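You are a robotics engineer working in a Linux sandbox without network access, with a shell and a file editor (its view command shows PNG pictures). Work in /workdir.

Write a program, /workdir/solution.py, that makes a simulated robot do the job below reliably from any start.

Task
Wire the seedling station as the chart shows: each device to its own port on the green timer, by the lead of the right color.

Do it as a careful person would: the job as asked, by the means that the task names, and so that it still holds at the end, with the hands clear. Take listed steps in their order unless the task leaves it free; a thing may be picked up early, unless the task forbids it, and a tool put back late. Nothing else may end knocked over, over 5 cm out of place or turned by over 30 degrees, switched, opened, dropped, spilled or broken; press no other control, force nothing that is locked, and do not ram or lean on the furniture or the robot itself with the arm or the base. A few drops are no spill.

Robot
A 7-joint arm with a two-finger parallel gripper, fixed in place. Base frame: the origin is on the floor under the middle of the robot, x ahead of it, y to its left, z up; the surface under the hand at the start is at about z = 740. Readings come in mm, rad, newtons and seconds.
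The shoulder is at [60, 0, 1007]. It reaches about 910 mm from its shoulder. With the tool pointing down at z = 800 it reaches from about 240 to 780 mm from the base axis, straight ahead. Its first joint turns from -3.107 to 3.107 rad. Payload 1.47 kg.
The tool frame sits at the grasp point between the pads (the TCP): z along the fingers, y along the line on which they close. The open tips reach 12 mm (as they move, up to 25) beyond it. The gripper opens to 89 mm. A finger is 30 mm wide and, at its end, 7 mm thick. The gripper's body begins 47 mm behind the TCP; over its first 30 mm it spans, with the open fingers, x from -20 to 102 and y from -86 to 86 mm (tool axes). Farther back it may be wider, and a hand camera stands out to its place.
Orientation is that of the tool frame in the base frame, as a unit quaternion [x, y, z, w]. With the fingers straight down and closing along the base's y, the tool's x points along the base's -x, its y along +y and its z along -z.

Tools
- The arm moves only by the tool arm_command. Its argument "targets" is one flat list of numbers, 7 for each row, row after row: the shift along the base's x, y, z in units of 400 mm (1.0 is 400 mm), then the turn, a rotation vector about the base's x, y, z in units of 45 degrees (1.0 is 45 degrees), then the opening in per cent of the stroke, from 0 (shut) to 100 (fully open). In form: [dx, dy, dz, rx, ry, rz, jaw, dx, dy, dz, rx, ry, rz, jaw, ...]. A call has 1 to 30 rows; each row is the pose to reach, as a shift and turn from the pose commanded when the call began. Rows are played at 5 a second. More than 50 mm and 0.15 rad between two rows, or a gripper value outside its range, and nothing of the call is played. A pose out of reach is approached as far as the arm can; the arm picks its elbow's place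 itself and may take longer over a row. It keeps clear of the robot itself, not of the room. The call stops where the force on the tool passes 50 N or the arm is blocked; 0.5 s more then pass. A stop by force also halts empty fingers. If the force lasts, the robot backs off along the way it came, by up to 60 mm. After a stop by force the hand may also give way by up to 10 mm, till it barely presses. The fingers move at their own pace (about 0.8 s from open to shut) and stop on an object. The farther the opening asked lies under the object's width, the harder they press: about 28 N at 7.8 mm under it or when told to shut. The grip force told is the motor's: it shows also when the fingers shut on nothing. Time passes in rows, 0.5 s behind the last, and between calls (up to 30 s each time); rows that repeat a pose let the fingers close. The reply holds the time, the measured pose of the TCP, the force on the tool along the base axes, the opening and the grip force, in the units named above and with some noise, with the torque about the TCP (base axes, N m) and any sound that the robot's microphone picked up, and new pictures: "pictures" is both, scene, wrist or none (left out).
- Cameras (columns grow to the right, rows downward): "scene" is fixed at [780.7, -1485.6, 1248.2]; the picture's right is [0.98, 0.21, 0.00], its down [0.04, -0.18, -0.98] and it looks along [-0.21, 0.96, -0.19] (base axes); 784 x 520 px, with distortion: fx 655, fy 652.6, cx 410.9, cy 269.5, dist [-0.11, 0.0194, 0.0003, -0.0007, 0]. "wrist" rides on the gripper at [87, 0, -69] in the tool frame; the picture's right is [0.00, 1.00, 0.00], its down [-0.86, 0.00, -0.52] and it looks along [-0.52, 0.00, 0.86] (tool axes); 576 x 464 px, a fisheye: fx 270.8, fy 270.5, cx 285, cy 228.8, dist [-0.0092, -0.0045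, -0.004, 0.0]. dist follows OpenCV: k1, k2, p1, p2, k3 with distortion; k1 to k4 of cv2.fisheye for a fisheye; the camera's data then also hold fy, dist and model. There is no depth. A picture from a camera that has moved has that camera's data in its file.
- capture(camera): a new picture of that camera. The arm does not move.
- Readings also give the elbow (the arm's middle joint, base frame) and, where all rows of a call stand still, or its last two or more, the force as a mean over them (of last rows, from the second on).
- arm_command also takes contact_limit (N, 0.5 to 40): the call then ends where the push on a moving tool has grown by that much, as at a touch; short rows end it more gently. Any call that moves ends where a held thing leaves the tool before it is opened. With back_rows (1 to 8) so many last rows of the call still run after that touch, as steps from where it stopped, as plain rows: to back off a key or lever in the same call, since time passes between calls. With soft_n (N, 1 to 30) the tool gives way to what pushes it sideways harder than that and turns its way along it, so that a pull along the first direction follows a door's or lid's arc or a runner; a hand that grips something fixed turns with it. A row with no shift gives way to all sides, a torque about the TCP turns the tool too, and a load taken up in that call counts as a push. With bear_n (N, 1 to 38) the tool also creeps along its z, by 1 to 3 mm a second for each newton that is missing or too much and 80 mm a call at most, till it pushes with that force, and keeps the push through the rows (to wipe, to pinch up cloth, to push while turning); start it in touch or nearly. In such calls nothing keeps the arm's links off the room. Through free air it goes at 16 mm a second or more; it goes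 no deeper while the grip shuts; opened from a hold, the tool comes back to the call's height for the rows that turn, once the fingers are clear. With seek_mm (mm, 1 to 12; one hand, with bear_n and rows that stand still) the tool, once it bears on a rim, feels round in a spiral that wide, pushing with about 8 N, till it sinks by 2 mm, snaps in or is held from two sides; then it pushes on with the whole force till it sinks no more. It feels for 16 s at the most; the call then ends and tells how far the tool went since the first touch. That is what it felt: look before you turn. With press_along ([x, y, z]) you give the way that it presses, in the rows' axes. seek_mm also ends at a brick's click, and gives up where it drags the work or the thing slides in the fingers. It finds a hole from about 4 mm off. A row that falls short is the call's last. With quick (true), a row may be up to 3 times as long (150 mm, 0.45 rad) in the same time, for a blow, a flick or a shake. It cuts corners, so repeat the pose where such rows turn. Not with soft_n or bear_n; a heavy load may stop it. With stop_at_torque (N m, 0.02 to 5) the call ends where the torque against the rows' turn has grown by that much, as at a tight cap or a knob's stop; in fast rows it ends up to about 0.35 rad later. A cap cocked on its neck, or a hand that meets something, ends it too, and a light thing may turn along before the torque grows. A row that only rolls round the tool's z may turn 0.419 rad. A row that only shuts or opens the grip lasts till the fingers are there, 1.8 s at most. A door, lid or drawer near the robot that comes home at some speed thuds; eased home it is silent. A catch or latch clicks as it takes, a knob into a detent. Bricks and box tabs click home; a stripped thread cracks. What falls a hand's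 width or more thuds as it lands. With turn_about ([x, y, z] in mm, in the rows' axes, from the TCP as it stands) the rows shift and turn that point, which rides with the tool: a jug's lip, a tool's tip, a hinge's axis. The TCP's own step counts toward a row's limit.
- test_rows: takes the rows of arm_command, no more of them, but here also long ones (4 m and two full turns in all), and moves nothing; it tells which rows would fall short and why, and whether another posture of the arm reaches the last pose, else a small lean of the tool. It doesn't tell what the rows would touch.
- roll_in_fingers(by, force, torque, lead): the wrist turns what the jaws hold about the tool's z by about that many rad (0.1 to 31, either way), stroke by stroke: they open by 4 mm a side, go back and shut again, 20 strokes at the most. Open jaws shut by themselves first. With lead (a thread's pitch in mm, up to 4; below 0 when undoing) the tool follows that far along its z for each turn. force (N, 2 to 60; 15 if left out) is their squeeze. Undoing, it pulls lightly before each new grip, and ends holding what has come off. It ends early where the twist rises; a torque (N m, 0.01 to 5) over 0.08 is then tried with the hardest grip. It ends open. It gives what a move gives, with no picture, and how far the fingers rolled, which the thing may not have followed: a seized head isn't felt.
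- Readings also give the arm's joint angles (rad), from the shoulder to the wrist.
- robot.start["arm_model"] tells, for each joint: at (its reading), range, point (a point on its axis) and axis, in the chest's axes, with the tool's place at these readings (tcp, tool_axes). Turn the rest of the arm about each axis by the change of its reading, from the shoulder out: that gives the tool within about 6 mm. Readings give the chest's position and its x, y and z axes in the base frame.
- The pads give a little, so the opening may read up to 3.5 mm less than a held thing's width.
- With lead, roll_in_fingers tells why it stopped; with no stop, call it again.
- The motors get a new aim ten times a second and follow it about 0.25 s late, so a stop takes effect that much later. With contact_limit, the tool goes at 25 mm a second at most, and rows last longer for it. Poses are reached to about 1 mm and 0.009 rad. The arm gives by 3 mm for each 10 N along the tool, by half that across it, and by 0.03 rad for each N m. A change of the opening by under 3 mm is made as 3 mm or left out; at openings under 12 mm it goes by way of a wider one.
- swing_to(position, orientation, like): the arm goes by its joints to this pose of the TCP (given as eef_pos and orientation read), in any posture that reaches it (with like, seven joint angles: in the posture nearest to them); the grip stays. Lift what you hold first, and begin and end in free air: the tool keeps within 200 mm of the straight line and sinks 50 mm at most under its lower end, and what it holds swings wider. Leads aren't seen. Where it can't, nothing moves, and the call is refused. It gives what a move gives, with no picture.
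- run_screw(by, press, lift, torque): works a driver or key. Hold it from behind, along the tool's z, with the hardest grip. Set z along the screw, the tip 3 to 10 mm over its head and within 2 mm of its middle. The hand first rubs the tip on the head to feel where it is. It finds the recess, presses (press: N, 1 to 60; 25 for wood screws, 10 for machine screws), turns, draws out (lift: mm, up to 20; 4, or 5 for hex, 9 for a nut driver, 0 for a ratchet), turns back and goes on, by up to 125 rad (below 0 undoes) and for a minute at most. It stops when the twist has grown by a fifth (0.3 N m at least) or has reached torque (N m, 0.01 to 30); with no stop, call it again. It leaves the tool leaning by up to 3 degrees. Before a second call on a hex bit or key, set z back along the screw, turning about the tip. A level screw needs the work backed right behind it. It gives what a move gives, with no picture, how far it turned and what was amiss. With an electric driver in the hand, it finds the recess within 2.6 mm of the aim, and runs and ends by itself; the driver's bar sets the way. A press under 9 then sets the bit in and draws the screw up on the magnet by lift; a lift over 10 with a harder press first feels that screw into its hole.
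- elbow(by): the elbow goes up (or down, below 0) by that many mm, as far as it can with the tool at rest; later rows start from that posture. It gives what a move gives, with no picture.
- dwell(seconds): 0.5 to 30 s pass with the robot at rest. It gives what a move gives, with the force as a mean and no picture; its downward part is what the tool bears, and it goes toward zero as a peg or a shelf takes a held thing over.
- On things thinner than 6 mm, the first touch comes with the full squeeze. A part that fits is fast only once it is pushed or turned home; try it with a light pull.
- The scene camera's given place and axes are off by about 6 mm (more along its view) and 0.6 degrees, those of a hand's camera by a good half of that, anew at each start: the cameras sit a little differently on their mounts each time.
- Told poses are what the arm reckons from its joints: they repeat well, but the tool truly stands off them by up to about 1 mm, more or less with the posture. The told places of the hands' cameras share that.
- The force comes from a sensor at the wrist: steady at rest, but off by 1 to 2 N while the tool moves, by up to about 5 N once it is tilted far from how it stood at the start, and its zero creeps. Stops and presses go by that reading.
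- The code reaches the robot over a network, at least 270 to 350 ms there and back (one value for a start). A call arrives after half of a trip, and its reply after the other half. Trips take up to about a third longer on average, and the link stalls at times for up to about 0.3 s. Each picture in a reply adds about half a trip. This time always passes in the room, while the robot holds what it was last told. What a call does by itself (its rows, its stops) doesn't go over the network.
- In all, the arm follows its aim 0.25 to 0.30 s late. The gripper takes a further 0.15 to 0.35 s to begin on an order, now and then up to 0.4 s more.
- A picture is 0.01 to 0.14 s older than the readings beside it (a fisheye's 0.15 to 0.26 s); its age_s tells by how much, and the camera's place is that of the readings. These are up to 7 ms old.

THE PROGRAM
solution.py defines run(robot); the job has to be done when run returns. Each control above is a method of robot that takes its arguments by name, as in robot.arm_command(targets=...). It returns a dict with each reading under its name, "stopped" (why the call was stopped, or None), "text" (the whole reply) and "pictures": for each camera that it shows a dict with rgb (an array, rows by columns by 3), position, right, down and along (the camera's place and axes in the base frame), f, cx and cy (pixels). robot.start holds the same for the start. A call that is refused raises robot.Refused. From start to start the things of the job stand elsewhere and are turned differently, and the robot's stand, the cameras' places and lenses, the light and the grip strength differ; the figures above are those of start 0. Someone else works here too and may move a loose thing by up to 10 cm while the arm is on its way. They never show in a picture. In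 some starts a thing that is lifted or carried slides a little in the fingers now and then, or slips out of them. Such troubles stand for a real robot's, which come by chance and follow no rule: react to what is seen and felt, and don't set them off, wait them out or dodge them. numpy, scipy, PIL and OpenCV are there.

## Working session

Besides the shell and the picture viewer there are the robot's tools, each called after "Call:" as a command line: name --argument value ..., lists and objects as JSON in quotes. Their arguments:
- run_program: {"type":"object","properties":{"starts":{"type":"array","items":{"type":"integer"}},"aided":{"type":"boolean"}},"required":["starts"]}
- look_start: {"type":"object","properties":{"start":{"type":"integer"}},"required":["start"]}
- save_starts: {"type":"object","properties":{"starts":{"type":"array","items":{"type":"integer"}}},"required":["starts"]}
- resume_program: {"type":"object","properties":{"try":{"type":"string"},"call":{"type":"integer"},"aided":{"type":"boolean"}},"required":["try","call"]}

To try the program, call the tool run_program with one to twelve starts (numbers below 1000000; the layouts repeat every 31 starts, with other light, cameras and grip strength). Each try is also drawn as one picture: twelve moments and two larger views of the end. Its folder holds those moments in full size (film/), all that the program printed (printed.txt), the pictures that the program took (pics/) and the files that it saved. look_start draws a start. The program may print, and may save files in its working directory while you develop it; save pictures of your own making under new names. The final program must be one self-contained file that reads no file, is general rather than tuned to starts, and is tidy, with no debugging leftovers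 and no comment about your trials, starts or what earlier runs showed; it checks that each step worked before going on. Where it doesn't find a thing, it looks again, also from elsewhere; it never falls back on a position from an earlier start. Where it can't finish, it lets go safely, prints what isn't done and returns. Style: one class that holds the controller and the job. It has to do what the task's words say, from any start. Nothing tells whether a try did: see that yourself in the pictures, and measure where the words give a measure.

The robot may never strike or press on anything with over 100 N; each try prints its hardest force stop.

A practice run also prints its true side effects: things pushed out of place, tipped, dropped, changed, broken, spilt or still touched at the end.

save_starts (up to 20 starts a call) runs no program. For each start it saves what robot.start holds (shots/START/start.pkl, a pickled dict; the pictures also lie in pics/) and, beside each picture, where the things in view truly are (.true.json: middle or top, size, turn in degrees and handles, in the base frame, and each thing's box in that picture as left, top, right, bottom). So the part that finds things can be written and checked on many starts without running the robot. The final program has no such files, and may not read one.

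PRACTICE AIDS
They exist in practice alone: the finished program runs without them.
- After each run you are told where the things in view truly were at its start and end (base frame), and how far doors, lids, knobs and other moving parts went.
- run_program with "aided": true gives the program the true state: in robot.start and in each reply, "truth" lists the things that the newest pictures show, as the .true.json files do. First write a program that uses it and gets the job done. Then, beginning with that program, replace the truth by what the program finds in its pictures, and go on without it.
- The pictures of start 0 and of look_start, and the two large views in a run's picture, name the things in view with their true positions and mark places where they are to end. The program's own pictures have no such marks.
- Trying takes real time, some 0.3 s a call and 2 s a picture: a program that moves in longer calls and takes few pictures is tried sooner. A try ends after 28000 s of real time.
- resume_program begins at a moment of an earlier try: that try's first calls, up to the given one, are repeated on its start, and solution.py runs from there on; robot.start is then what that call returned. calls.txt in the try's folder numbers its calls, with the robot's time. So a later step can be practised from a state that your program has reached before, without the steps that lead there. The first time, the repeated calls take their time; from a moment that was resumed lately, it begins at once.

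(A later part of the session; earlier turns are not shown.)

View /workdir/v/w0.jpg

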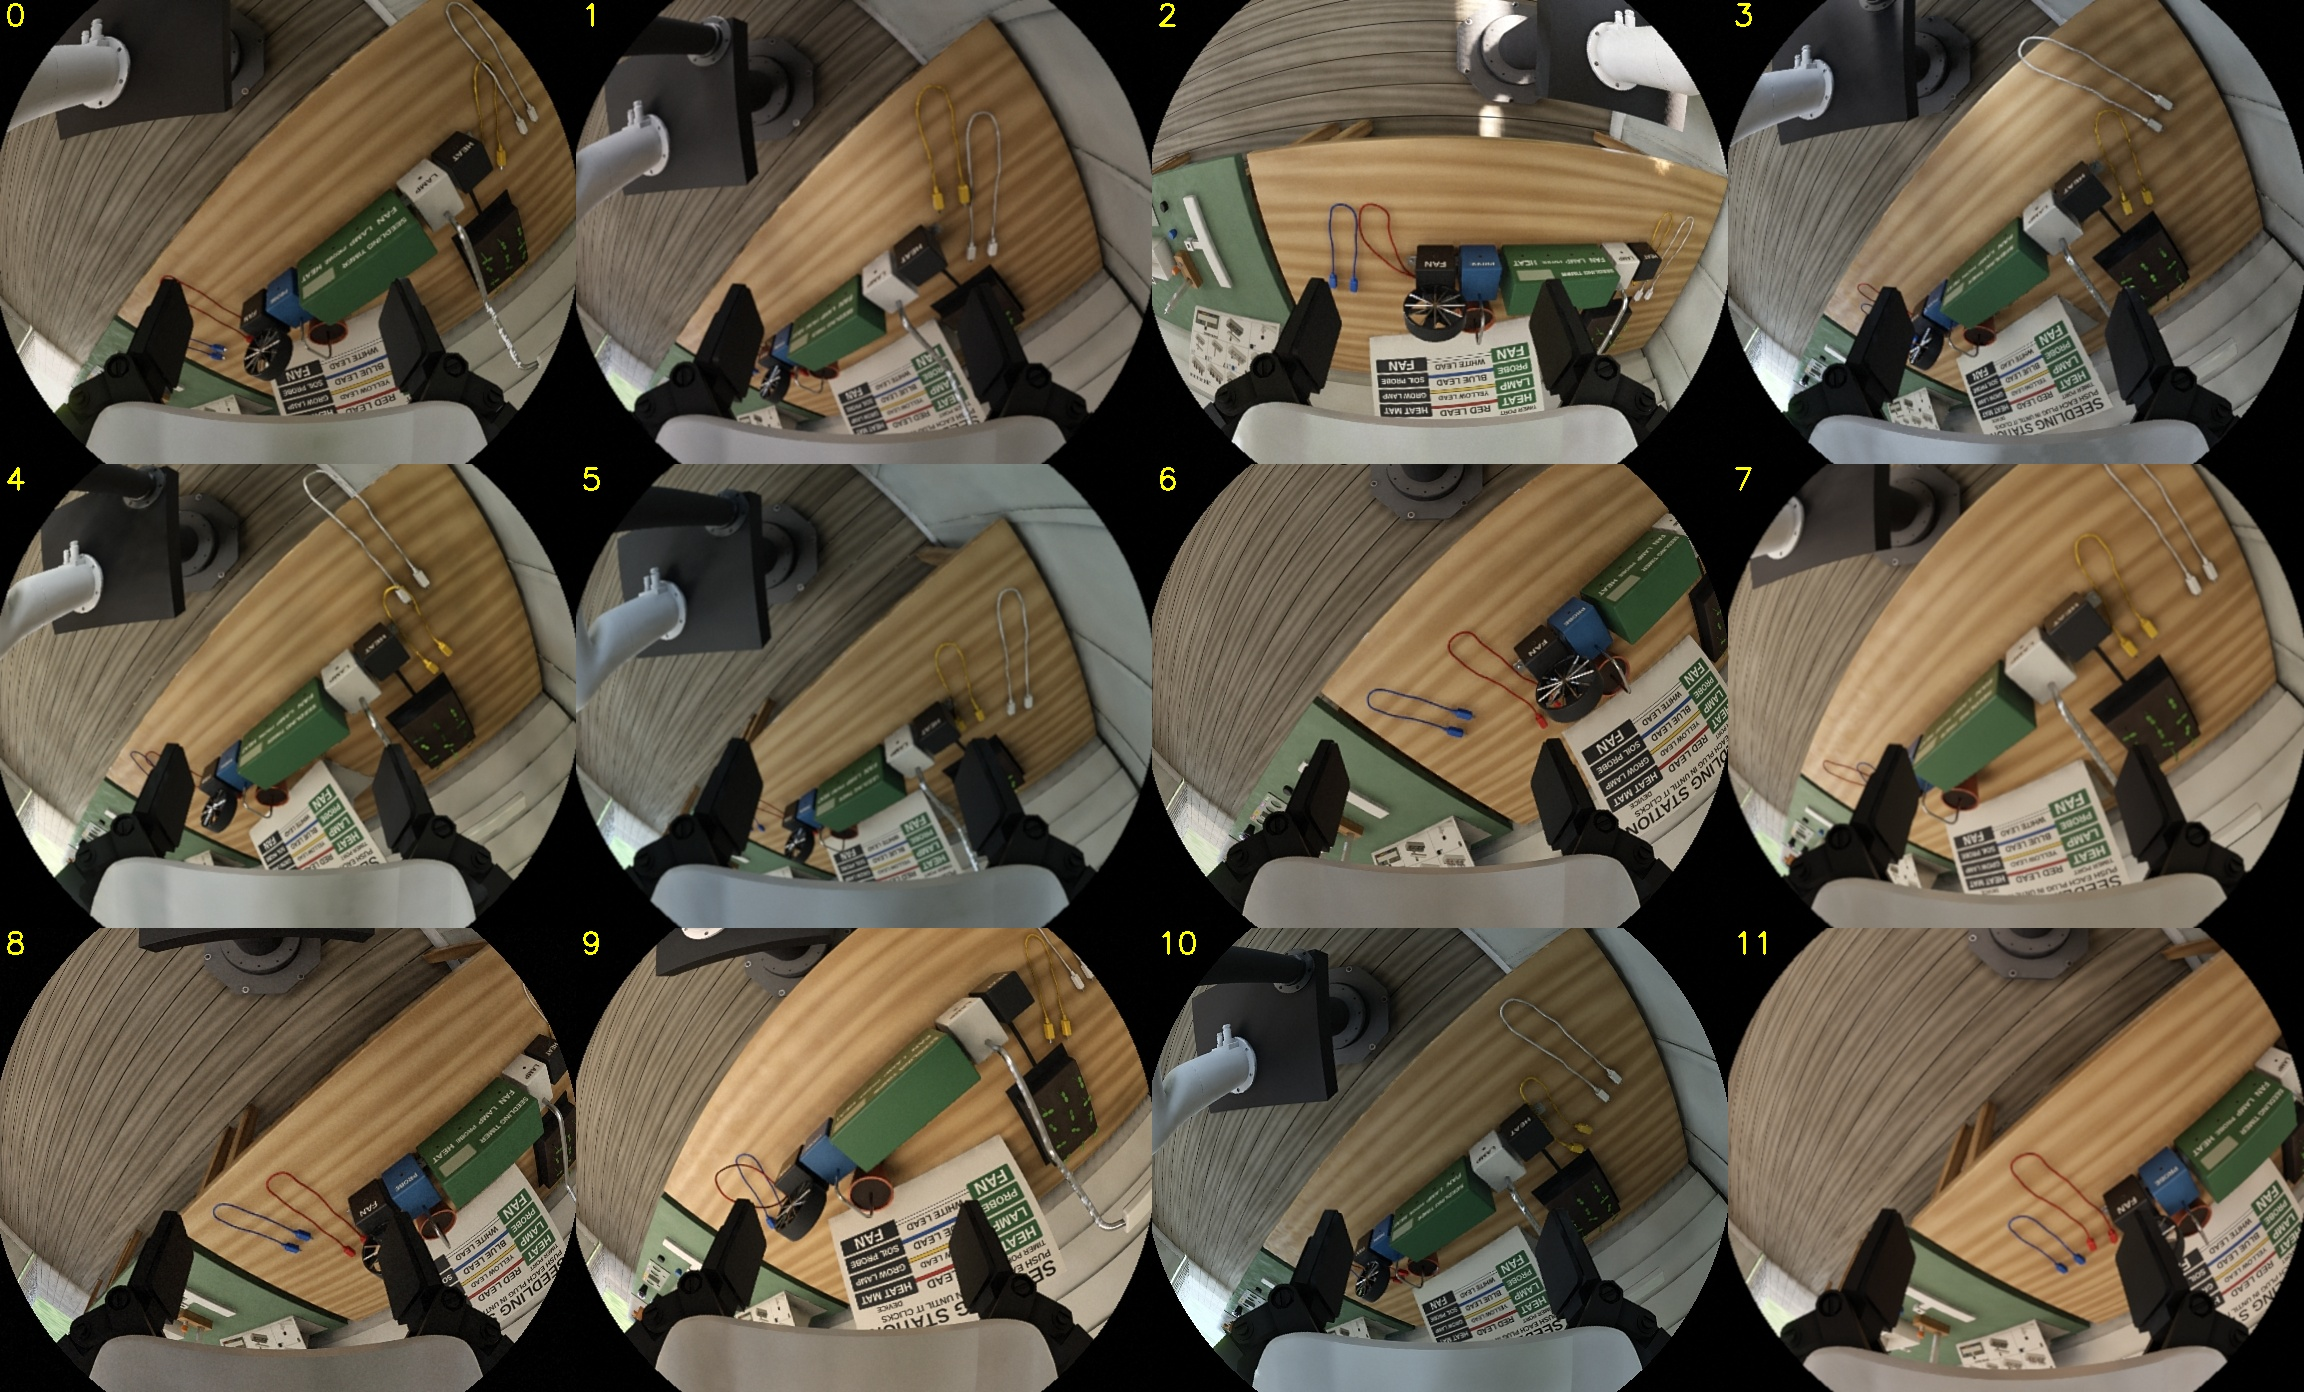

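View /workdir/v/w12.jpg

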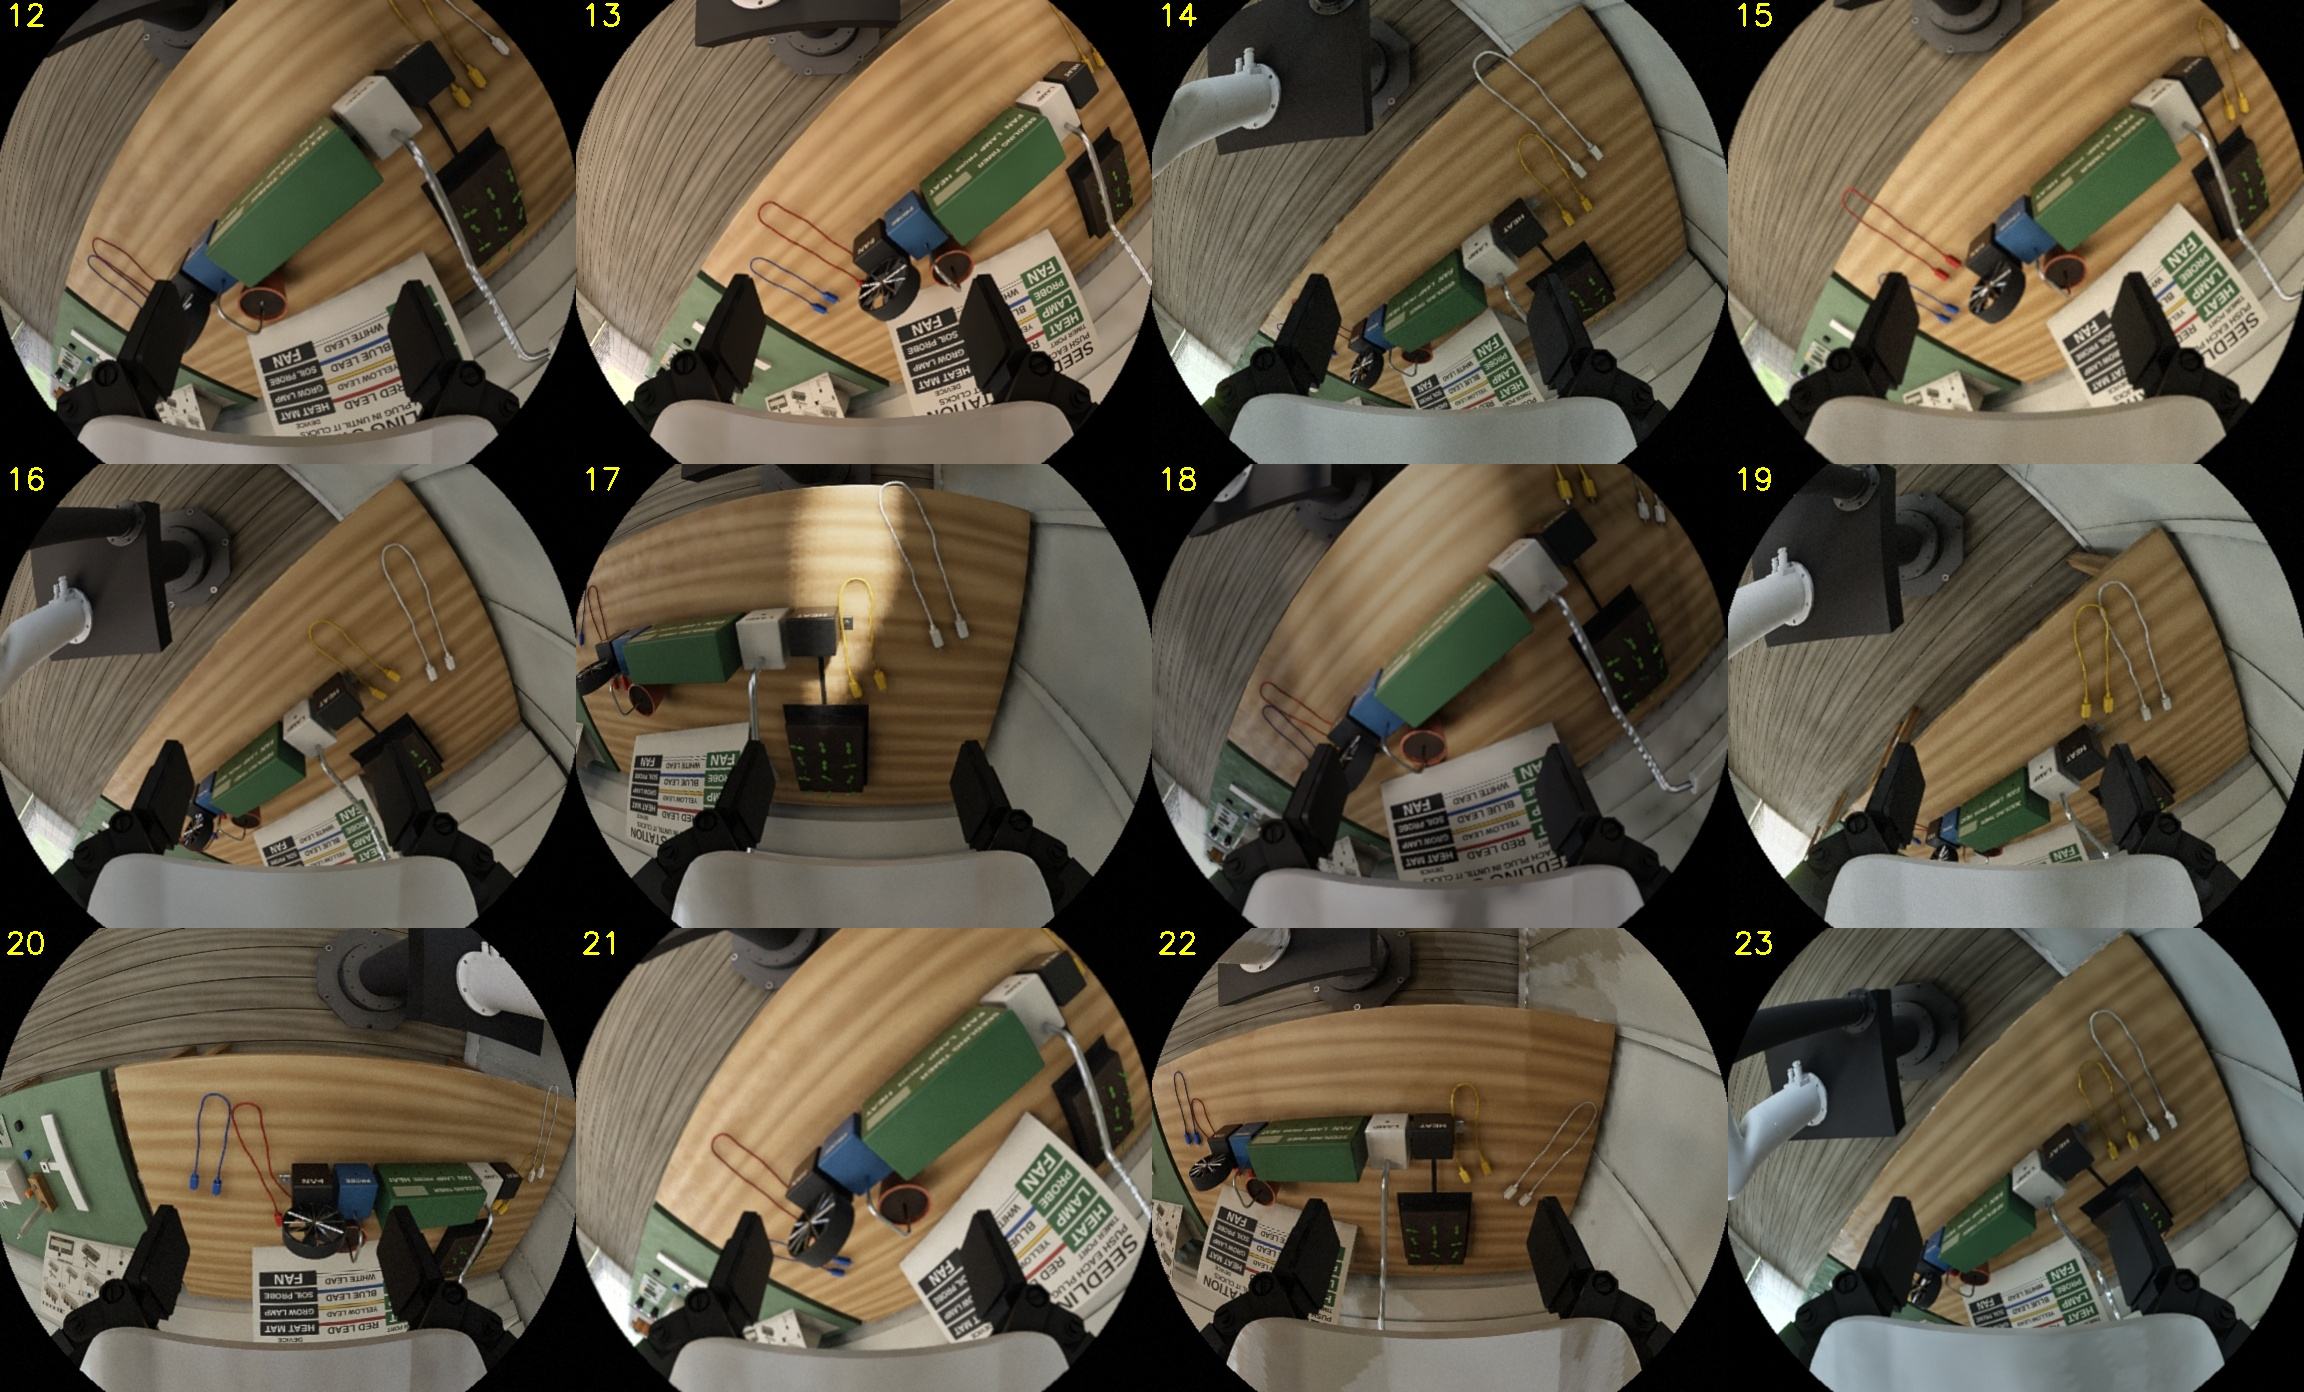

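View /workdir/v/w24.jpg

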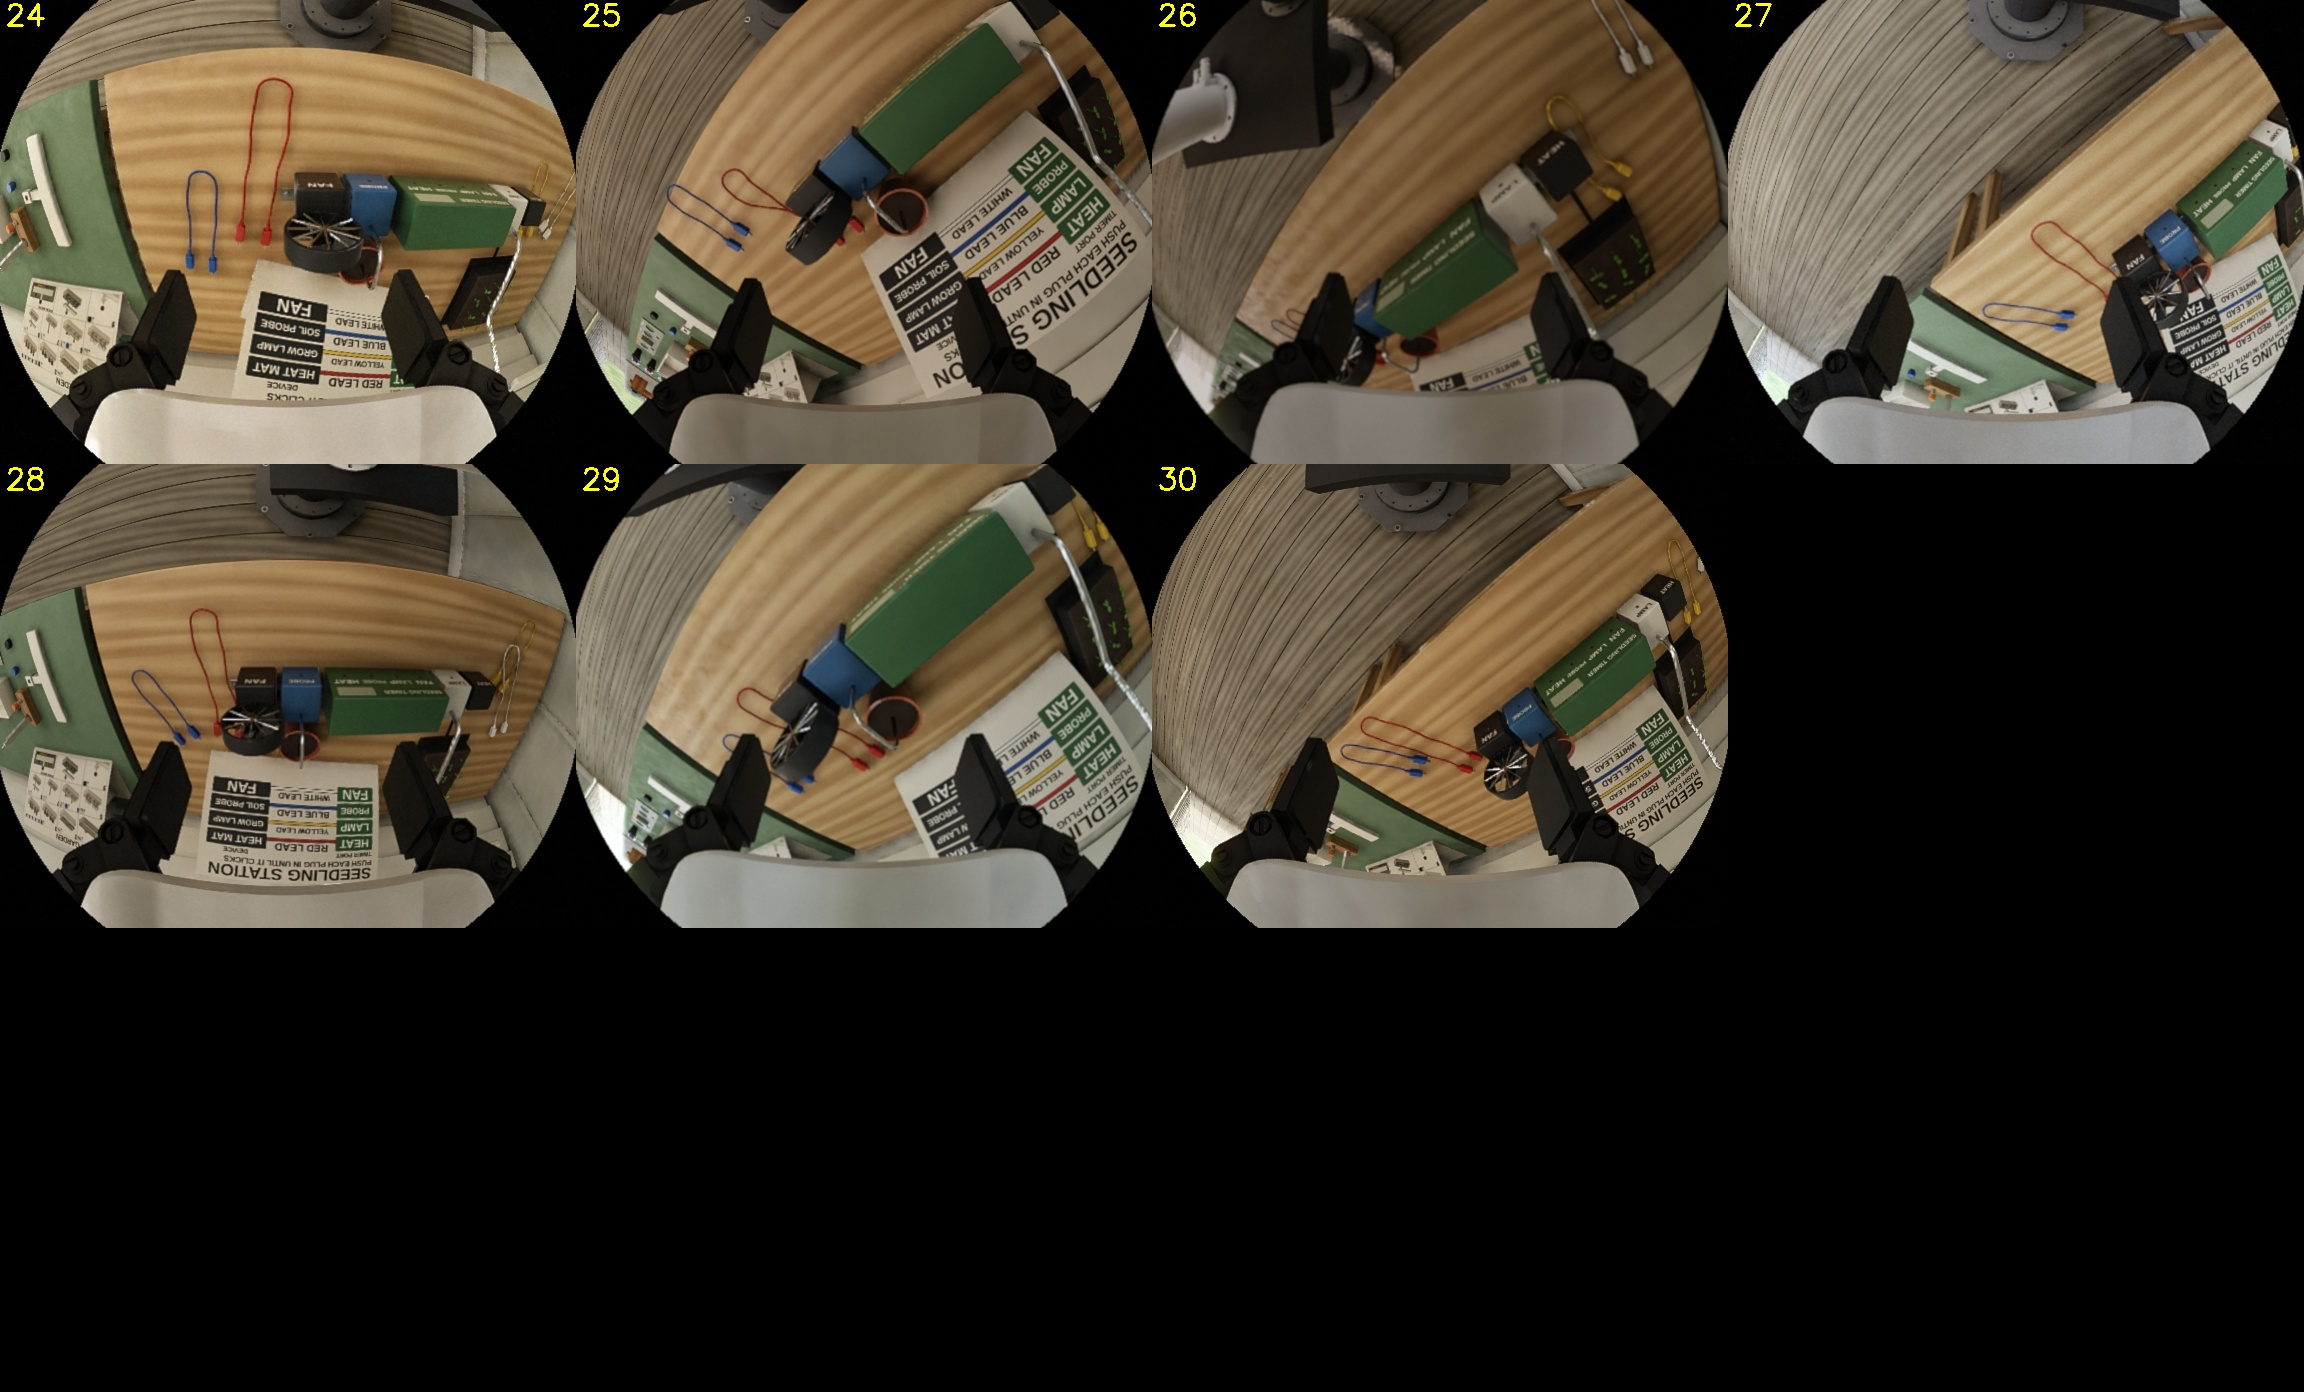

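```bash
cd /workdir; python3 - <<'E'
import json
for s in (21,25,29):
    for c in ('scene','wrist'):
        for t in json.load(open(f'/workdir/shots/{s}/pics/000_{c}.true.json'))['things']:
            if 'chart' in t['name']: print(s,c,t)
E
```

```text
21 scene {'name': 'wiring chart', 'centre': [703.0, 555.0, 873.0], 'size': [420.0, 188.0, 265.0], 'yaw': -27.0, 'tilt': 0, 'foot_top_z': [740.0, 1005.0], 'box': [457, 207, 561, 330]}
21 wrist {'name': 'wiring chart', 'centre': [703.0, 555.0, 873.0], 'size': [420.0, 188.0, 265.0], 'yaw': -27.0, 'tilt': 0, 'foot_top_z': [740.0, 1005.0], 'box': [318, 177, 580, 424]}
25 scene {'name': 'wiring chart', 'centre': [613.0, 470.0, 873.0], 'size': [420.0, 188.0, 265.0], 'yaw': -44.0, 'tilt': 0, 'foot_top_z': [740.0, 1005.0], 'box': [298, 13, 497, 221]}
25 wrist {'name': 'wiring chart', 'centre': [613.0, 470.0, 873.0], 'size': [420.0, 188.0, 265.0], 'yaw': -44.0, 'tilt': 0, 'foot_top_z': [740.0, 1005.0], 'box': [285, 93, 564, 402]}
29 scene {'name': 'wiring chart', 'centre': [656.0, 592.0, 873.0], 'size': [420.0, 188.0, 265.0], 'yaw': -44.0, 'tilt': 0, 'foot_top_z': [740.0, 1005.0], 'box': [253, 16, 441, 207]}
29 wrist {'name': 'wiring chart', 'centre': [656.0, 592.0, 873.0], 'size': [420.0, 188.0, 265.0], 'yaw': -44.0, 'tilt': 0, 'foot_top_z': [740.0, 1005.0], 'box': [313, 177, 580, 420]}
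```

```bash
cd /workdir; cat > geo.py <<'E'
import numpy as np, cv2, json, pickle
def load(path):
    c=json.load(open(path.replace('.png','.json')))
    c={k:(np.array(v) if isinstance(v,list) else v) for k,v in c.items()}
    c['rgb']=cv2.imread(path)[:,:,::-1].copy()
    return c
def axes(c): return np.array([c['right'],c['down'],c['along']],float)
def project(c,P):
    q=(np.asarray(P,float)-c['position'])@axes(c).T
    r=np.hypot(q[...,0],q[...,1])+1e-9
    th=np.arctan2(r,q[...,2]); k=c['dist']; t2=th*th
    d=th*(1+t2*(k[0]+t2*(k[1]+t2*(k[2]+t2*k[3]))))
    return np.stack([c['cx']+c['f']*d*q[...,0]/r,c['cy']+c['fy']*d*q[...,1]/r],-1)
def ray(c,uv):
    uv=np.asarray(uv,float)
    x=(uv[...,0]-c['cx'])/c['f']; y=(uv[...,1]-c['cy'])/c['fy']
    d=np.hypot(x,y)+1e-9; th=d.copy(); k=c['dist']
    for _ in range(8):
        t2=th*th; th=d/(1+t2*(k[0]+t2*(k[1]+t2*(k[2]+t2*k[3]))))
    v=np.stack([np.sin(th)*x/d,np.sin(th)*y/d,np.cos(th)],-1)
    return v@axes(c)
def hit(c,uv,z):
    d=ray(c,uv); return c['position']+d*((z-c['position'][2])/d[...,2])[...,None]
def tri(obs):
    A=np.zeros((3,3)); b=np.zeros(3)
    for c,uv in obs:
        d=ray(c,uv); M=np.eye(3)-np.outer(d,d); A+=M; b+=M@c['position']
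    return np.linalg.solve(A,b)
def ortho(c,o,u,v,w,h,s):
    a,b=np.meshgrid(np.arange(int(w/s))*s,np.arange(int(h/s))*s)
    P=np.array(o,float)+a[...,None]*np.array(u,float)+b[...,None]*np.array(v,float)
    m=project(c,P).astype(np.float32)
    return cv2.remap(c['rgb'],m[...,0],m[...,1],cv2.INTER_CUBIC)
E
python3 - <<'E'
from geo import *
c=load('shots/2/pics/000_wrist.png')
for uv in [(265,246),(303,246),(310,246),(350,246),(355,246),(450,244),(500,242),(300,138),(100,153)]:
    print(uv,hit(c,uv,740).round())
cv2.imwrite('v/a.png',cv2.resize(c['rgb'][180:380,200:576,::-1][::-1,::-1],None,fx=4,fy=4,interpolation=cv2.INTER_CUBIC))
E
```

```text
(265, 246) [ 444. -343.  740.]
(303, 246) [ 444. -270.  740.]
(310, 246) [ 444. -256.  740.]
(350, 246) [ 445. -177.  740.]
(355, 246) [ 445. -167.  740.]
(450, 244) [445.  59. 740.]
(500, 242) [444. 230. 740.]
(300, 138) [ 238. -281.  740.]
(100, 153) [ 238. -653.  740.]
```

View /workdir/v/a.png

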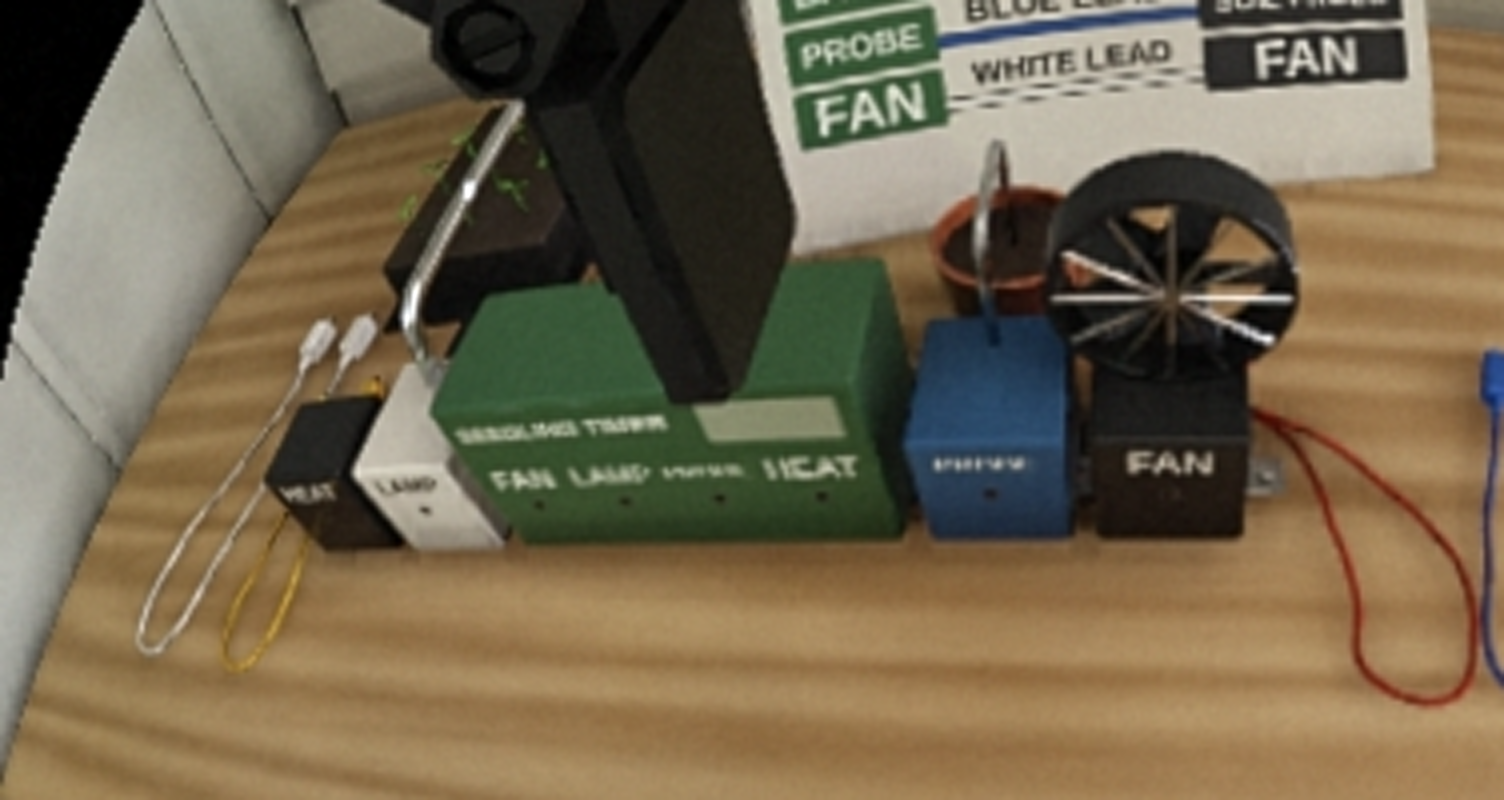

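```bash
cd /workdir; cat > solution.py <<'E'
import numpy as np, os, sys
from scipy.spatial.transform import Rotation as Rot
def pose(yaw,pitch=0):
    return Rot.from_euler('z',yaw,degrees=True)*Rot.from_euler('y',-pitch,degrees=True)*Rot.from_quat([0,1,0,0])
class C:
    def __init__(s,r):
        s.r=r; s.p=np.array(r.start['eef_pos'],float); s.R=Rot.from_quat(r.start['orientation']); s.j=100
    def move(s,p,R=None,j=None,pics=None,step=40,**k):
        R=R or s.R; j=s.j if j is None else j
        d=np.array(p,float)-s.p; rv=(R*s.R.inv()).as_rotvec()
        n=int(max(1,np.ceil(np.linalg.norm(d)/step),np.ceil(np.linalg.norm(rv)/0.13)))
        rows=[]
        for i in list(range(1,n+1))+[n,n]:
            rows+=list(d*i/n/400)+list(rv*i/n/(np.pi/4))+[j]
        if pics: k['pictures']=pics
        o=s.r.arm_command(targets=[float(x) for x in rows],**k)
        s.p=np.array(p,float); s.R=R; s.j=j
        print(o['text']); return o
def run(robot):
    print(os.getcwd(),sys.path,os.listdir('.'),os.path.exists('/workdir/geo.py'))
    c=C(robot)
    o=c.move([400,-50,1000],pose(0),pics='wrist')
    print({k:v for k,v in o.items() if k!='pictures'})
    for y in (-300,-200,-110,0,100,190):
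        c.move([380,y,830],pose(0,15),pics='wrist')
    c.move([400,0,800],pose(0,0),pics='both')
    c.move([400,0,800],pose(0,0),j=0,pics='both')
    c.move([400,0,950],pose(0,0),j=100)
    c.move([540,-500,950],pose(0,0),pics='wrist')
    c.move([540,-500,800],pose(0,0),pics='wrist')
    c.move([540,-500,950],pose(0,0))
    c.move([600,-350,950],pose(0,0),pics='wrist')
E
```

```text
(no output)
```

Call:
run_program --starts '[2]'

```text
start 2: the program ran to its end; ended at 34 s after 14 calls; force stops 0; side effects: none; picture: runs/004_start2/film.png
truly, at the start (base frame, mm): red lead middle [459.0, -385.0, 744.0]; red plug middle [579.0, -301.0, 748.0], turned -109.0 degrees; yellow lead middle [439.0, 241.0, 743.0]; yellow plug middle [545.0, 265.0, 748.0], turned -79.0 degrees; yellow plug middle [554.0, 218.0, 748.0], turned -79.0 degrees; blue lead middle [431.0, -487.0, 743.0]; blue plug middle [546.0, -485.0, 748.0], turned -101.0 degrees; blue plug middle [536.0, -532.0, 748.0], turned -101.0 degrees; white lead middle [478.0, 329.0, 742.0]; white plug middle [626.0, 317.0, 748.0], turned -94.0 degrees; white plug middle [623.0, 269.0, 748.0], turned -94.0 degrees
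truly, at the end (base frame, mm): red lead middle [459.0, -385.0, 744.0]; red plug middle [579.0, -301.0, 748.0], turned -109.0 degrees; red plug middle [564.0, -346.0, 748.0], turned -109.0 degrees; yellow lead middle [439.0, 241.0, 743.0]; yellow plug middle [545.0, 265.0, 748.0], turned -79.0 degrees; yellow plug middle [554.0, 218.0, 748.0], turned -79.0 degrees; blue lead middle [431.0, -487.0, 743.0]; blue plug middle [546.0, -485.0, 748.0], turned -101.0 degrees; blue plug middle [536.0, -532.0, 748.0], turned -101.0 degrees; white lead middle [478.0, 329.0, 742.0]; white plug middle [626.0, 317.0, 748.0], turned -94.0 degrees; white plug middle [623.0, 269.0, 748.0], turned -94.0 degrees; wiring chart middle [793.0, -260.0, 873.0], turned -78.0 degrees
3]
elbow: [96.0, 50.2, 1298.0]
joints allow a turn about the tool's z of: [0.873, -5.934]
chest position: [0.0, 0.1, 1007.1]
chest axes: [[1.0, 0.0, 0.0], [0.0, 1.0, 0.0], [0.0, 0.0, 1.0]]
t: 22.6
eef_pos: [399.9, -51.2, 949.7]
orientation: [0.002, 1.0, 0.001, -0.001]
force: [-0.1, 0.0, -0.1]
mean force: [-0.4, 0.02, 0.49]
torque: [0.0, -0.02, 0.0]
opening: 88.8
finger_force: 0.0
joint angles: [-1.049, -0.599, 0.792, 2.47, 0.454, 1.162, 2.601]
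elbow: [24.8, 135.1, 1270.0]
joints allow a turn about the tool's z of: [1.047, -6.283]
chest position: [0.0, 0.1, 1007.1]
chest axes: [[1.0, 0.0, 0.0], [0.0, 1.0, 0.0], [0.0, 0.0, 1.0]]
t: 26.3
eef_pos: [529.5, -514.3, 948.8]
orientation: [0.001, 1.0, 0.0, 0.0]
force: [0.0, -0.1, 0.4]
torque: [0.04, 0.01, 0.02]
opening: 88.8
finger_force: 0.1
joint angles: [-0.923, 1.127, 0.492, 0.379, -0.445, 1.676, 2.398]
elbow: [252.0, -212.0, 1090.8]
out of reach, approached as far as the arm can: row 13 (row 13: the arm is stretched; short by 38.0 mm and 0.0 rad)
joints allow a turn about the tool's z of: [0.698, -5.411]
chest position: [0.0, 0.1, 1007.1]
chest axes: [[1.0, 0.0, 0.0], [0.0, 1.0, 0.0], [0.0, 0.0, 1.0]]
t: 28.6
eef_pos: [529.0, -514.3, 799.5]
orientation: [0.0, 1.0, 0.0, -0.001]
force: [0.3, -0.2, 0.2]
mean force: [0.21, -0.28, -0.51]
torque: [0.05, 0.04, 0.0]
opening: 88.8
finger_force: 0.1
joint angles: [-1.065, 1.065, 0.468, 0.969, -0.44, 1.194, 2.489]
elbow: [216.0, -233.1, 1107.9]
joints allow a turn about the tool's z of: [0.698, -5.76]
chest position: [0.0, 0.1, 1007.1]
chest axes: [[1.0, 0.0, 0.0], [0.0, 1.0, 0.0], [0.0, 0.0, 1.0]]
t: 30.8
eef_pos: [529.2, -514.1, 950.0]
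orientation: [0.0, 1.0, 0.0, 0.0]
force: [0.3, -0.2, 0.0]
mean force: [-0.36, -0.04, 0.67]
torque: [0.03, 0.02, 0.0]
opening: 88.8
finger_force: 0.1
joint angles: [-0.927, 1.086, 0.414, 0.45, -0.365, 1.639, 2.391]
elbow: [246.0, -211.8, 1101.1]
joints allow a turn about the tool's z of: [0.698, -5.411]
chest position: [0.0, 0.1, 1007.1]
chest axes: [[1.0, 0.0, 0.0], [0.0, 1.0, 0.0], [0.0, 0.0, 1.0]]
t: 33.2
eef_pos: [589.1, -363.5, 949.4]
orientation: [0.0, 1.0, 0.0, -0.001]
force: [0.2, -0.1, 0.2]
mean force: [0.24, 0.25, -0.03]
torque: [0.02, 0.04, 0.01]
opening: 88.8
finger_force: 0.0
joint angles: [-0.974, 0.707, 0.599, 1.194, -0.386, 1.351, 2.735]
elbow: [210.1, -168.1, 1201.1]
joints allow a turn about the tool's z of: [0.349, -6.109]
chest position: [0.0, 0.1, 1007.1]
chest axes: [[1.0, 0.0, 0.0], [0.0, 1.0, 0.0], [0.0, 0.0, 1.0]]
```

```bash
cd /workdir; ls runs/004_start2 runs/004_start2/*/; head -c 5000 runs/004_start2/printed.txt; cat runs/004_start2/calls.txt | cut -c1-200; grep -E "^(eef_pos|out of|joint ang)" runs/004_start2/printed.txt
cat > mont.py <<'E'
import sys,cv2,numpy as np
out=sys.argv[1]; cols=int(sys.argv[2]); sc=float(sys.argv[3]); fs=sys.argv[4:]
ims=[]
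for f in fs:
    im=cv2.imread(f)
    if 'wrist' in f: im=im[::-1,::-1].copy()
    im=cv2.resize(im,(int(576*sc),int(464*sc)),interpolation=cv2.INTER_CUBIC if sc>1 else cv2.INTER_AREA)
    cv2.putText(im,f.split('/')[-1][:12],(5,20),0,.6,(0,255,255),1); ims.append(im)
while len(ims)%cols: ims.append(ims[0]*0)
cv2.imwrite(out,np.vstack([np.hstack(ims[i:i+cols]) for i in range(0,len(ims),cols)]))
E
python3 mont.py v/a.jpg 4 1 runs/004_start2/pics/*wrist.png
```

```text
runs/004_start2:
calls.txt
film
film.png
pics
printed.txt
solution.py

runs/004_start2/film/:
00_0s.png
01_6s.png
02_6s.png
03_12s.png
04_18s.png
05_18s.png
06_20s.png
07_20s.png
08_26s.png
09_33s.png
10_33s.png
11_34s.png

runs/004_start2/pics/:
000_scene.json
000_scene.png
000_wrist.json
000_wrist.png
001_wrist.json
001_wrist.png
002_wrist.json
002_wrist.png
004_wrist.json
004_wrist.png
005_wrist.json
005_wrist.png
006_wrist.json
006_wrist.png
008_wrist.json
008_wrist.png
009_wrist.json
009_wrist.png
010_scene.json
010_scene.png
010_wrist.json
010_wrist.png
011_scene.json
011_scene.png
011_wrist.json
011_wrist.png
013_wrist.json
013_wrist.png
015_wrist.json
015_wrist.png
017_wrist.json
017_wrist.png
t: 2.7
eef_pos: [400.6, -49.7, 999.3]
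orientation: [0.0, 1.0, 0.0, 0.0]
force: [-0.1, -0.2, 0.1]
mean force: [0.09, 0.21, 0.0]
torque: [0.03, -0.04, 0.0]
opening: 88.8
finger_force: 0.1
joint angles: [-0.796, -0.536, 0.545, 2.368, 0.281, 1.255, 2.735]
elbow: [2.1, 98.1, 1282.0]
joints allow a turn about the tool's z of: [1.396, -6.283]
chest position: [0.0, 0.1, 1007.1]
chest axes: [[1.0, 0.0, 0.0], [0.0, 1.0, 0.0], [0.0, 0.0, 1.0]]
{'stopped': None, 'text': "t: 2.7\neef_pos: [400.6, -49.7, 999.3]\norientation: [0.0, 1.0, 0.0, 0.0]\nforce: [-0.1, -0.2, 0.1]\nmean force: [0.09, 0.21, 0.0]\ntorque: [0.03, -0.04, 0.0]\nopening: 88.8\nfinger_force: 0.1\njoint angles: [-0.796, -0.536, 0.545, 2.368, 0.281, 1.255, 2.735]\nelbow: [2.1, 98.1, 1282.0]\njoints allow a turn about the tool's z of: [1.396, -6.283]\nchest position: [0.0, 0.1, 1007.1]\nchest axes: [[1.0, 0.0, 0.0], [0.0, 1.0, 0.0], [0.0, 0.0, 1.0]]", 't': 2.7, 'eef_pos': [400.6, -49.7, 999.3], 'orientation': [0.0, 1.0, 0.0, 0.0], 'force': [-0.1, -0.2, 0.1], 'mean force': [0.09, 0.21, 0.0], 'torque': [0.03, -0.04, 0.0], 'opening': 88.8, 'finger_force': 0.1, 'joint angles': [-0.796, -0.536, 0.545, 2.368, 0.281, 1.255, 2.735], 'elbow': [2.1, 98.1, 1282.0], "joints allow a turn about the tool's z of": [1.396, -6.283], 'chest position': [0.0, 0.1, 1007.1], 'chest axes': [[1.0, 0.0, 0.0], [0.0, 1.0, 0.0], [0.0, 0.0, 1.0]]}
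t: 5.7
eef_pos: [379.7, -300.3, 829.6]
orientation: [0.001, 0.992, -0.001, 0.129]
force: [-0.3, -0.1, 0.1]
mean force: [-0.07, -0.6, -0.14]
torque: [0.02, -0.04, 0.02]
opening: 88.8
finger_force: 0.0
joint angles: [-0.981, 0.04, 0.188, 2.498, 0.407, 0.452, 1.997]
elbow: [103.0, -47.1, 1298.2]
joints allow a turn about the tool's z of: [1.047, -5.061]
chest position: [0.0, 0.1, 1007.1]
chest axes: [[1.0, 0.0, 0.0], [0.0, 1.0, 0.0], [0.0, 0.0, 1.0]]
t: 7.7
eef_pos: [379.7, -200.3, 829.8]
orientation: [0.001, 0.992, -0.002, 0.129]
force: [-0.1, -0.2, 0.1]
mean force: [-0.13, 0.21, 0.22]
torque: [0.03, -0.01, 0.0]
opening: 88.8
finger_force: 0.1
joint angles: [-0.852, -0.164, 0.288, 2.73, 0.494, 0.387, 2.142]
elbow: [73.0, 7.9, 1303.9]
joints allow a turn about the tool's z of: [1.047, -6.283]
chest position: [0.0, 0.1, 1007.1]
chest axes: [[1.0, 0.0, 0.0], [0.0, 1.0, 0.0], [0.0, 0.0, 1.0]]
t: 9.7
eef_pos: [379.9, -110.1, 829.7]
orientation: [0.001, 0.992, -0.002, 0.13]
force: [-0.1, -0.2, -0.2]
mean force: [-0.13, 0.24, -0.05]
torque: [0.03, -0.04, 0.01]
opening: 88.8
finger_force: 0.2
joint angles: [-0.744, -0.335, 0.48, 2.873, 0.62, 0.379, 2.318]
elbow: [38.1, 53.0, 1298.7]
joints allow a turn about the tool's z of: [1.047, -6.283]
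chest position: [0.0, 0.1, 1007.1]
chest axes: [[1.0, 0.0, 0.0], [0.0, 1.0, 0.0], [0.0, 0.0, 1.0]]
t: 11.7
eef_pos: [379.6, 0.2, 830.2]
orientation: [0.001, 0.992, -0.002, 0.13]
force: [0.1, -0.2, 0.3]
mean force: [0.08, 0.36, 0.12]
torque: [0.03, 0.03, 0.02]
opening: 88.8
finger_force: 0.1
joint angles: [-0.548, -0.475, 0.726, 2.936, 0.728, 0.401, 2.651]
elbow: [-6.0, 81.0, 1285.9]
joints allow a turn about the tool's z of: [0.524, -6.283]
chest position: [0.0, 0.1, 1007.1]
chest axes: [[1.0, 0.0, 0.0], [0.0, 1.0, 0.0], [0.0, 0.0, 1.0]]
t: 13.7
eef_pos: [379.9, 100.8, 829.9]
orientation: [0.001, 0.992, -0.002, 0.13]
force: [0.0, -0.1, 0.3]
mean force: [0.05, 0.37, 0.23]
torque: [0.01, 0.01, 0.02]
opening: 88.8
finger_force: 0.1
joint angles: [-0.52, -0.524, 1.054, 2.861, 0.812, 0.445, 2.944]
elbow: [-25.2, 101.0, 1273.9]
joints allow a turn about the tool's z of: [0.0, -6.283]
chest position: [0.0, 0.1, 1007.1]
chest axes: [[1.0, 0.0, 0.0], [0.0, 1.0, 0.0], [0.0, 0.0, 1.0]]
t: 15.1
eef_pos: [380.0, 139.3, 830.2]
orientation: [0.001, 0.992, -0.002, 0.13]
force: [0.1, -0.1, 0.3]
torque: [0.01, 0.0, 0.0]
opening: 88.8
finger_force: 0.1
joint angles: [-0.536, -0.522, 1.169, 2.806, 0.796, 0.456, 3.07]
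elbow: [-26.0, 107.1, 1271.0]
out of reach, approached as far as the arm can: row 2 (row 2: the arm would meet the robot's body; short by 21.0 mm and 0.0 rad)
joints allow a turn about the tool's z of: [0.0, -6.283]
chest position: [0.0, 0.1, 1007.1]
chest axes: [[1.0, 0.0, 0.0], [0.0, 1.0, 0.0], [0.0, 0.0, 1.0]]
t: 17.5
eef_pos: [400.1, -52.0, 799.9]
orientation: [-0.002, 1.0, 0.001, -0.001]
force: [0.0, -0.1, 0.1]
mean force: [0.2, -0.64, -0.09]
torque: [0.02, 0.01, -0.01]
opening: 88.8
finger_force: 0.1
joint angles: [-1.29, -0.197, 1.187, 2.683, 0.351, 0.564, 2.73]
elbow: [96.0, 50.2, 1298.0]
joints allow a turn about the tool's z of: [0.873, -5.934]
chest posi1 2.7 s arm_command
2 5.7 s arm_command
3 7.7 s arm_command
4 9.7 s arm_command
5 11.7 s arm_command
6 13.7 s arm_command
7 15.1 s arm_command
8 17.5 s arm_command
9 20.3 s arm_command
10 22.6 s arm_command
11 26.3 s arm_command
12 28.6 s arm_command
13 30.8 s arm_command
14 33.2 s arm_command
eef_pos: [400.6, -49.7, 999.3]
joint angles: [-0.796, -0.536, 0.545, 2.368, 0.281, 1.255, 2.735]
eef_pos: [379.7, -300.3, 829.6]
joint angles: [-0.981, 0.04, 0.188, 2.498, 0.407, 0.452, 1.997]
eef_pos: [379.7, -200.3, 829.8]
joint angles: [-0.852, -0.164, 0.288, 2.73, 0.494, 0.387, 2.142]
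eef_pos: [379.9, -110.1, 829.7]
joint angles: [-0.744, -0.335, 0.48, 2.873, 0.62, 0.379, 2.318]
eef_pos: [379.6, 0.2, 830.2]
joint angles: [-0.548, -0.475, 0.726, 2.936, 0.728, 0.401, 2.651]
eef_pos: [379.9, 100.8, 829.9]
joint angles: [-0.52, -0.524, 1.054, 2.861, 0.812, 0.445, 2.944]
eef_pos: [380.0, 139.3, 830.2]
joint angles: [-0.536, -0.522, 1.169, 2.806, 0.796, 0.456, 3.07]
out of reach, approached as far as the arm can: row 2 (row 2: the arm would meet the robot's body; short by 21.0 mm and 0.0 rad)
eef_pos: [400.1, -52.0, 799.9]
joint angles: [-1.29, -0.197, 1.187, 2.683, 0.351, 0.564, 2.73]
eef_pos: [400.0, -51.8, 799.8]
joint angles: [-1.288, -0.197, 1.187, 2.683, 0.351, 0.562, 2.73]
eef_pos: [399.9, -51.2, 949.7]
joint angles: [-1.049, -0.599, 0.792, 2.47, 0.454, 1.162, 2.601]
eef_pos: [529.5, -514.3, 948.8]
joint angles: [-0.923, 1.127, 0.492, 0.379, -0.445, 1.676, 2.398]
out of reach, approached as far as the arm can: row 13 (row 13: the arm is stretched; short by 38.0 mm and 0.0 rad)
eef_pos: [529.0, -514.3, 799.5]
joint angles: [-1.065, 1.065, 0.468, 0.969, -0.44, 1.194, 2.489]
eef_pos: [529.2, -514.1, 950.0]
joint angles: [-0.927, 1.086, 0.414, 0.45, -0.365, 1.639, 2.391]
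eef_pos: [589.1, -363.5, 949.4]
joint angles: [-0.974, 0.707, 0.599, 1.194, -0.386, 1.351, 2.735]
```

View /workdir/v/a.jpg

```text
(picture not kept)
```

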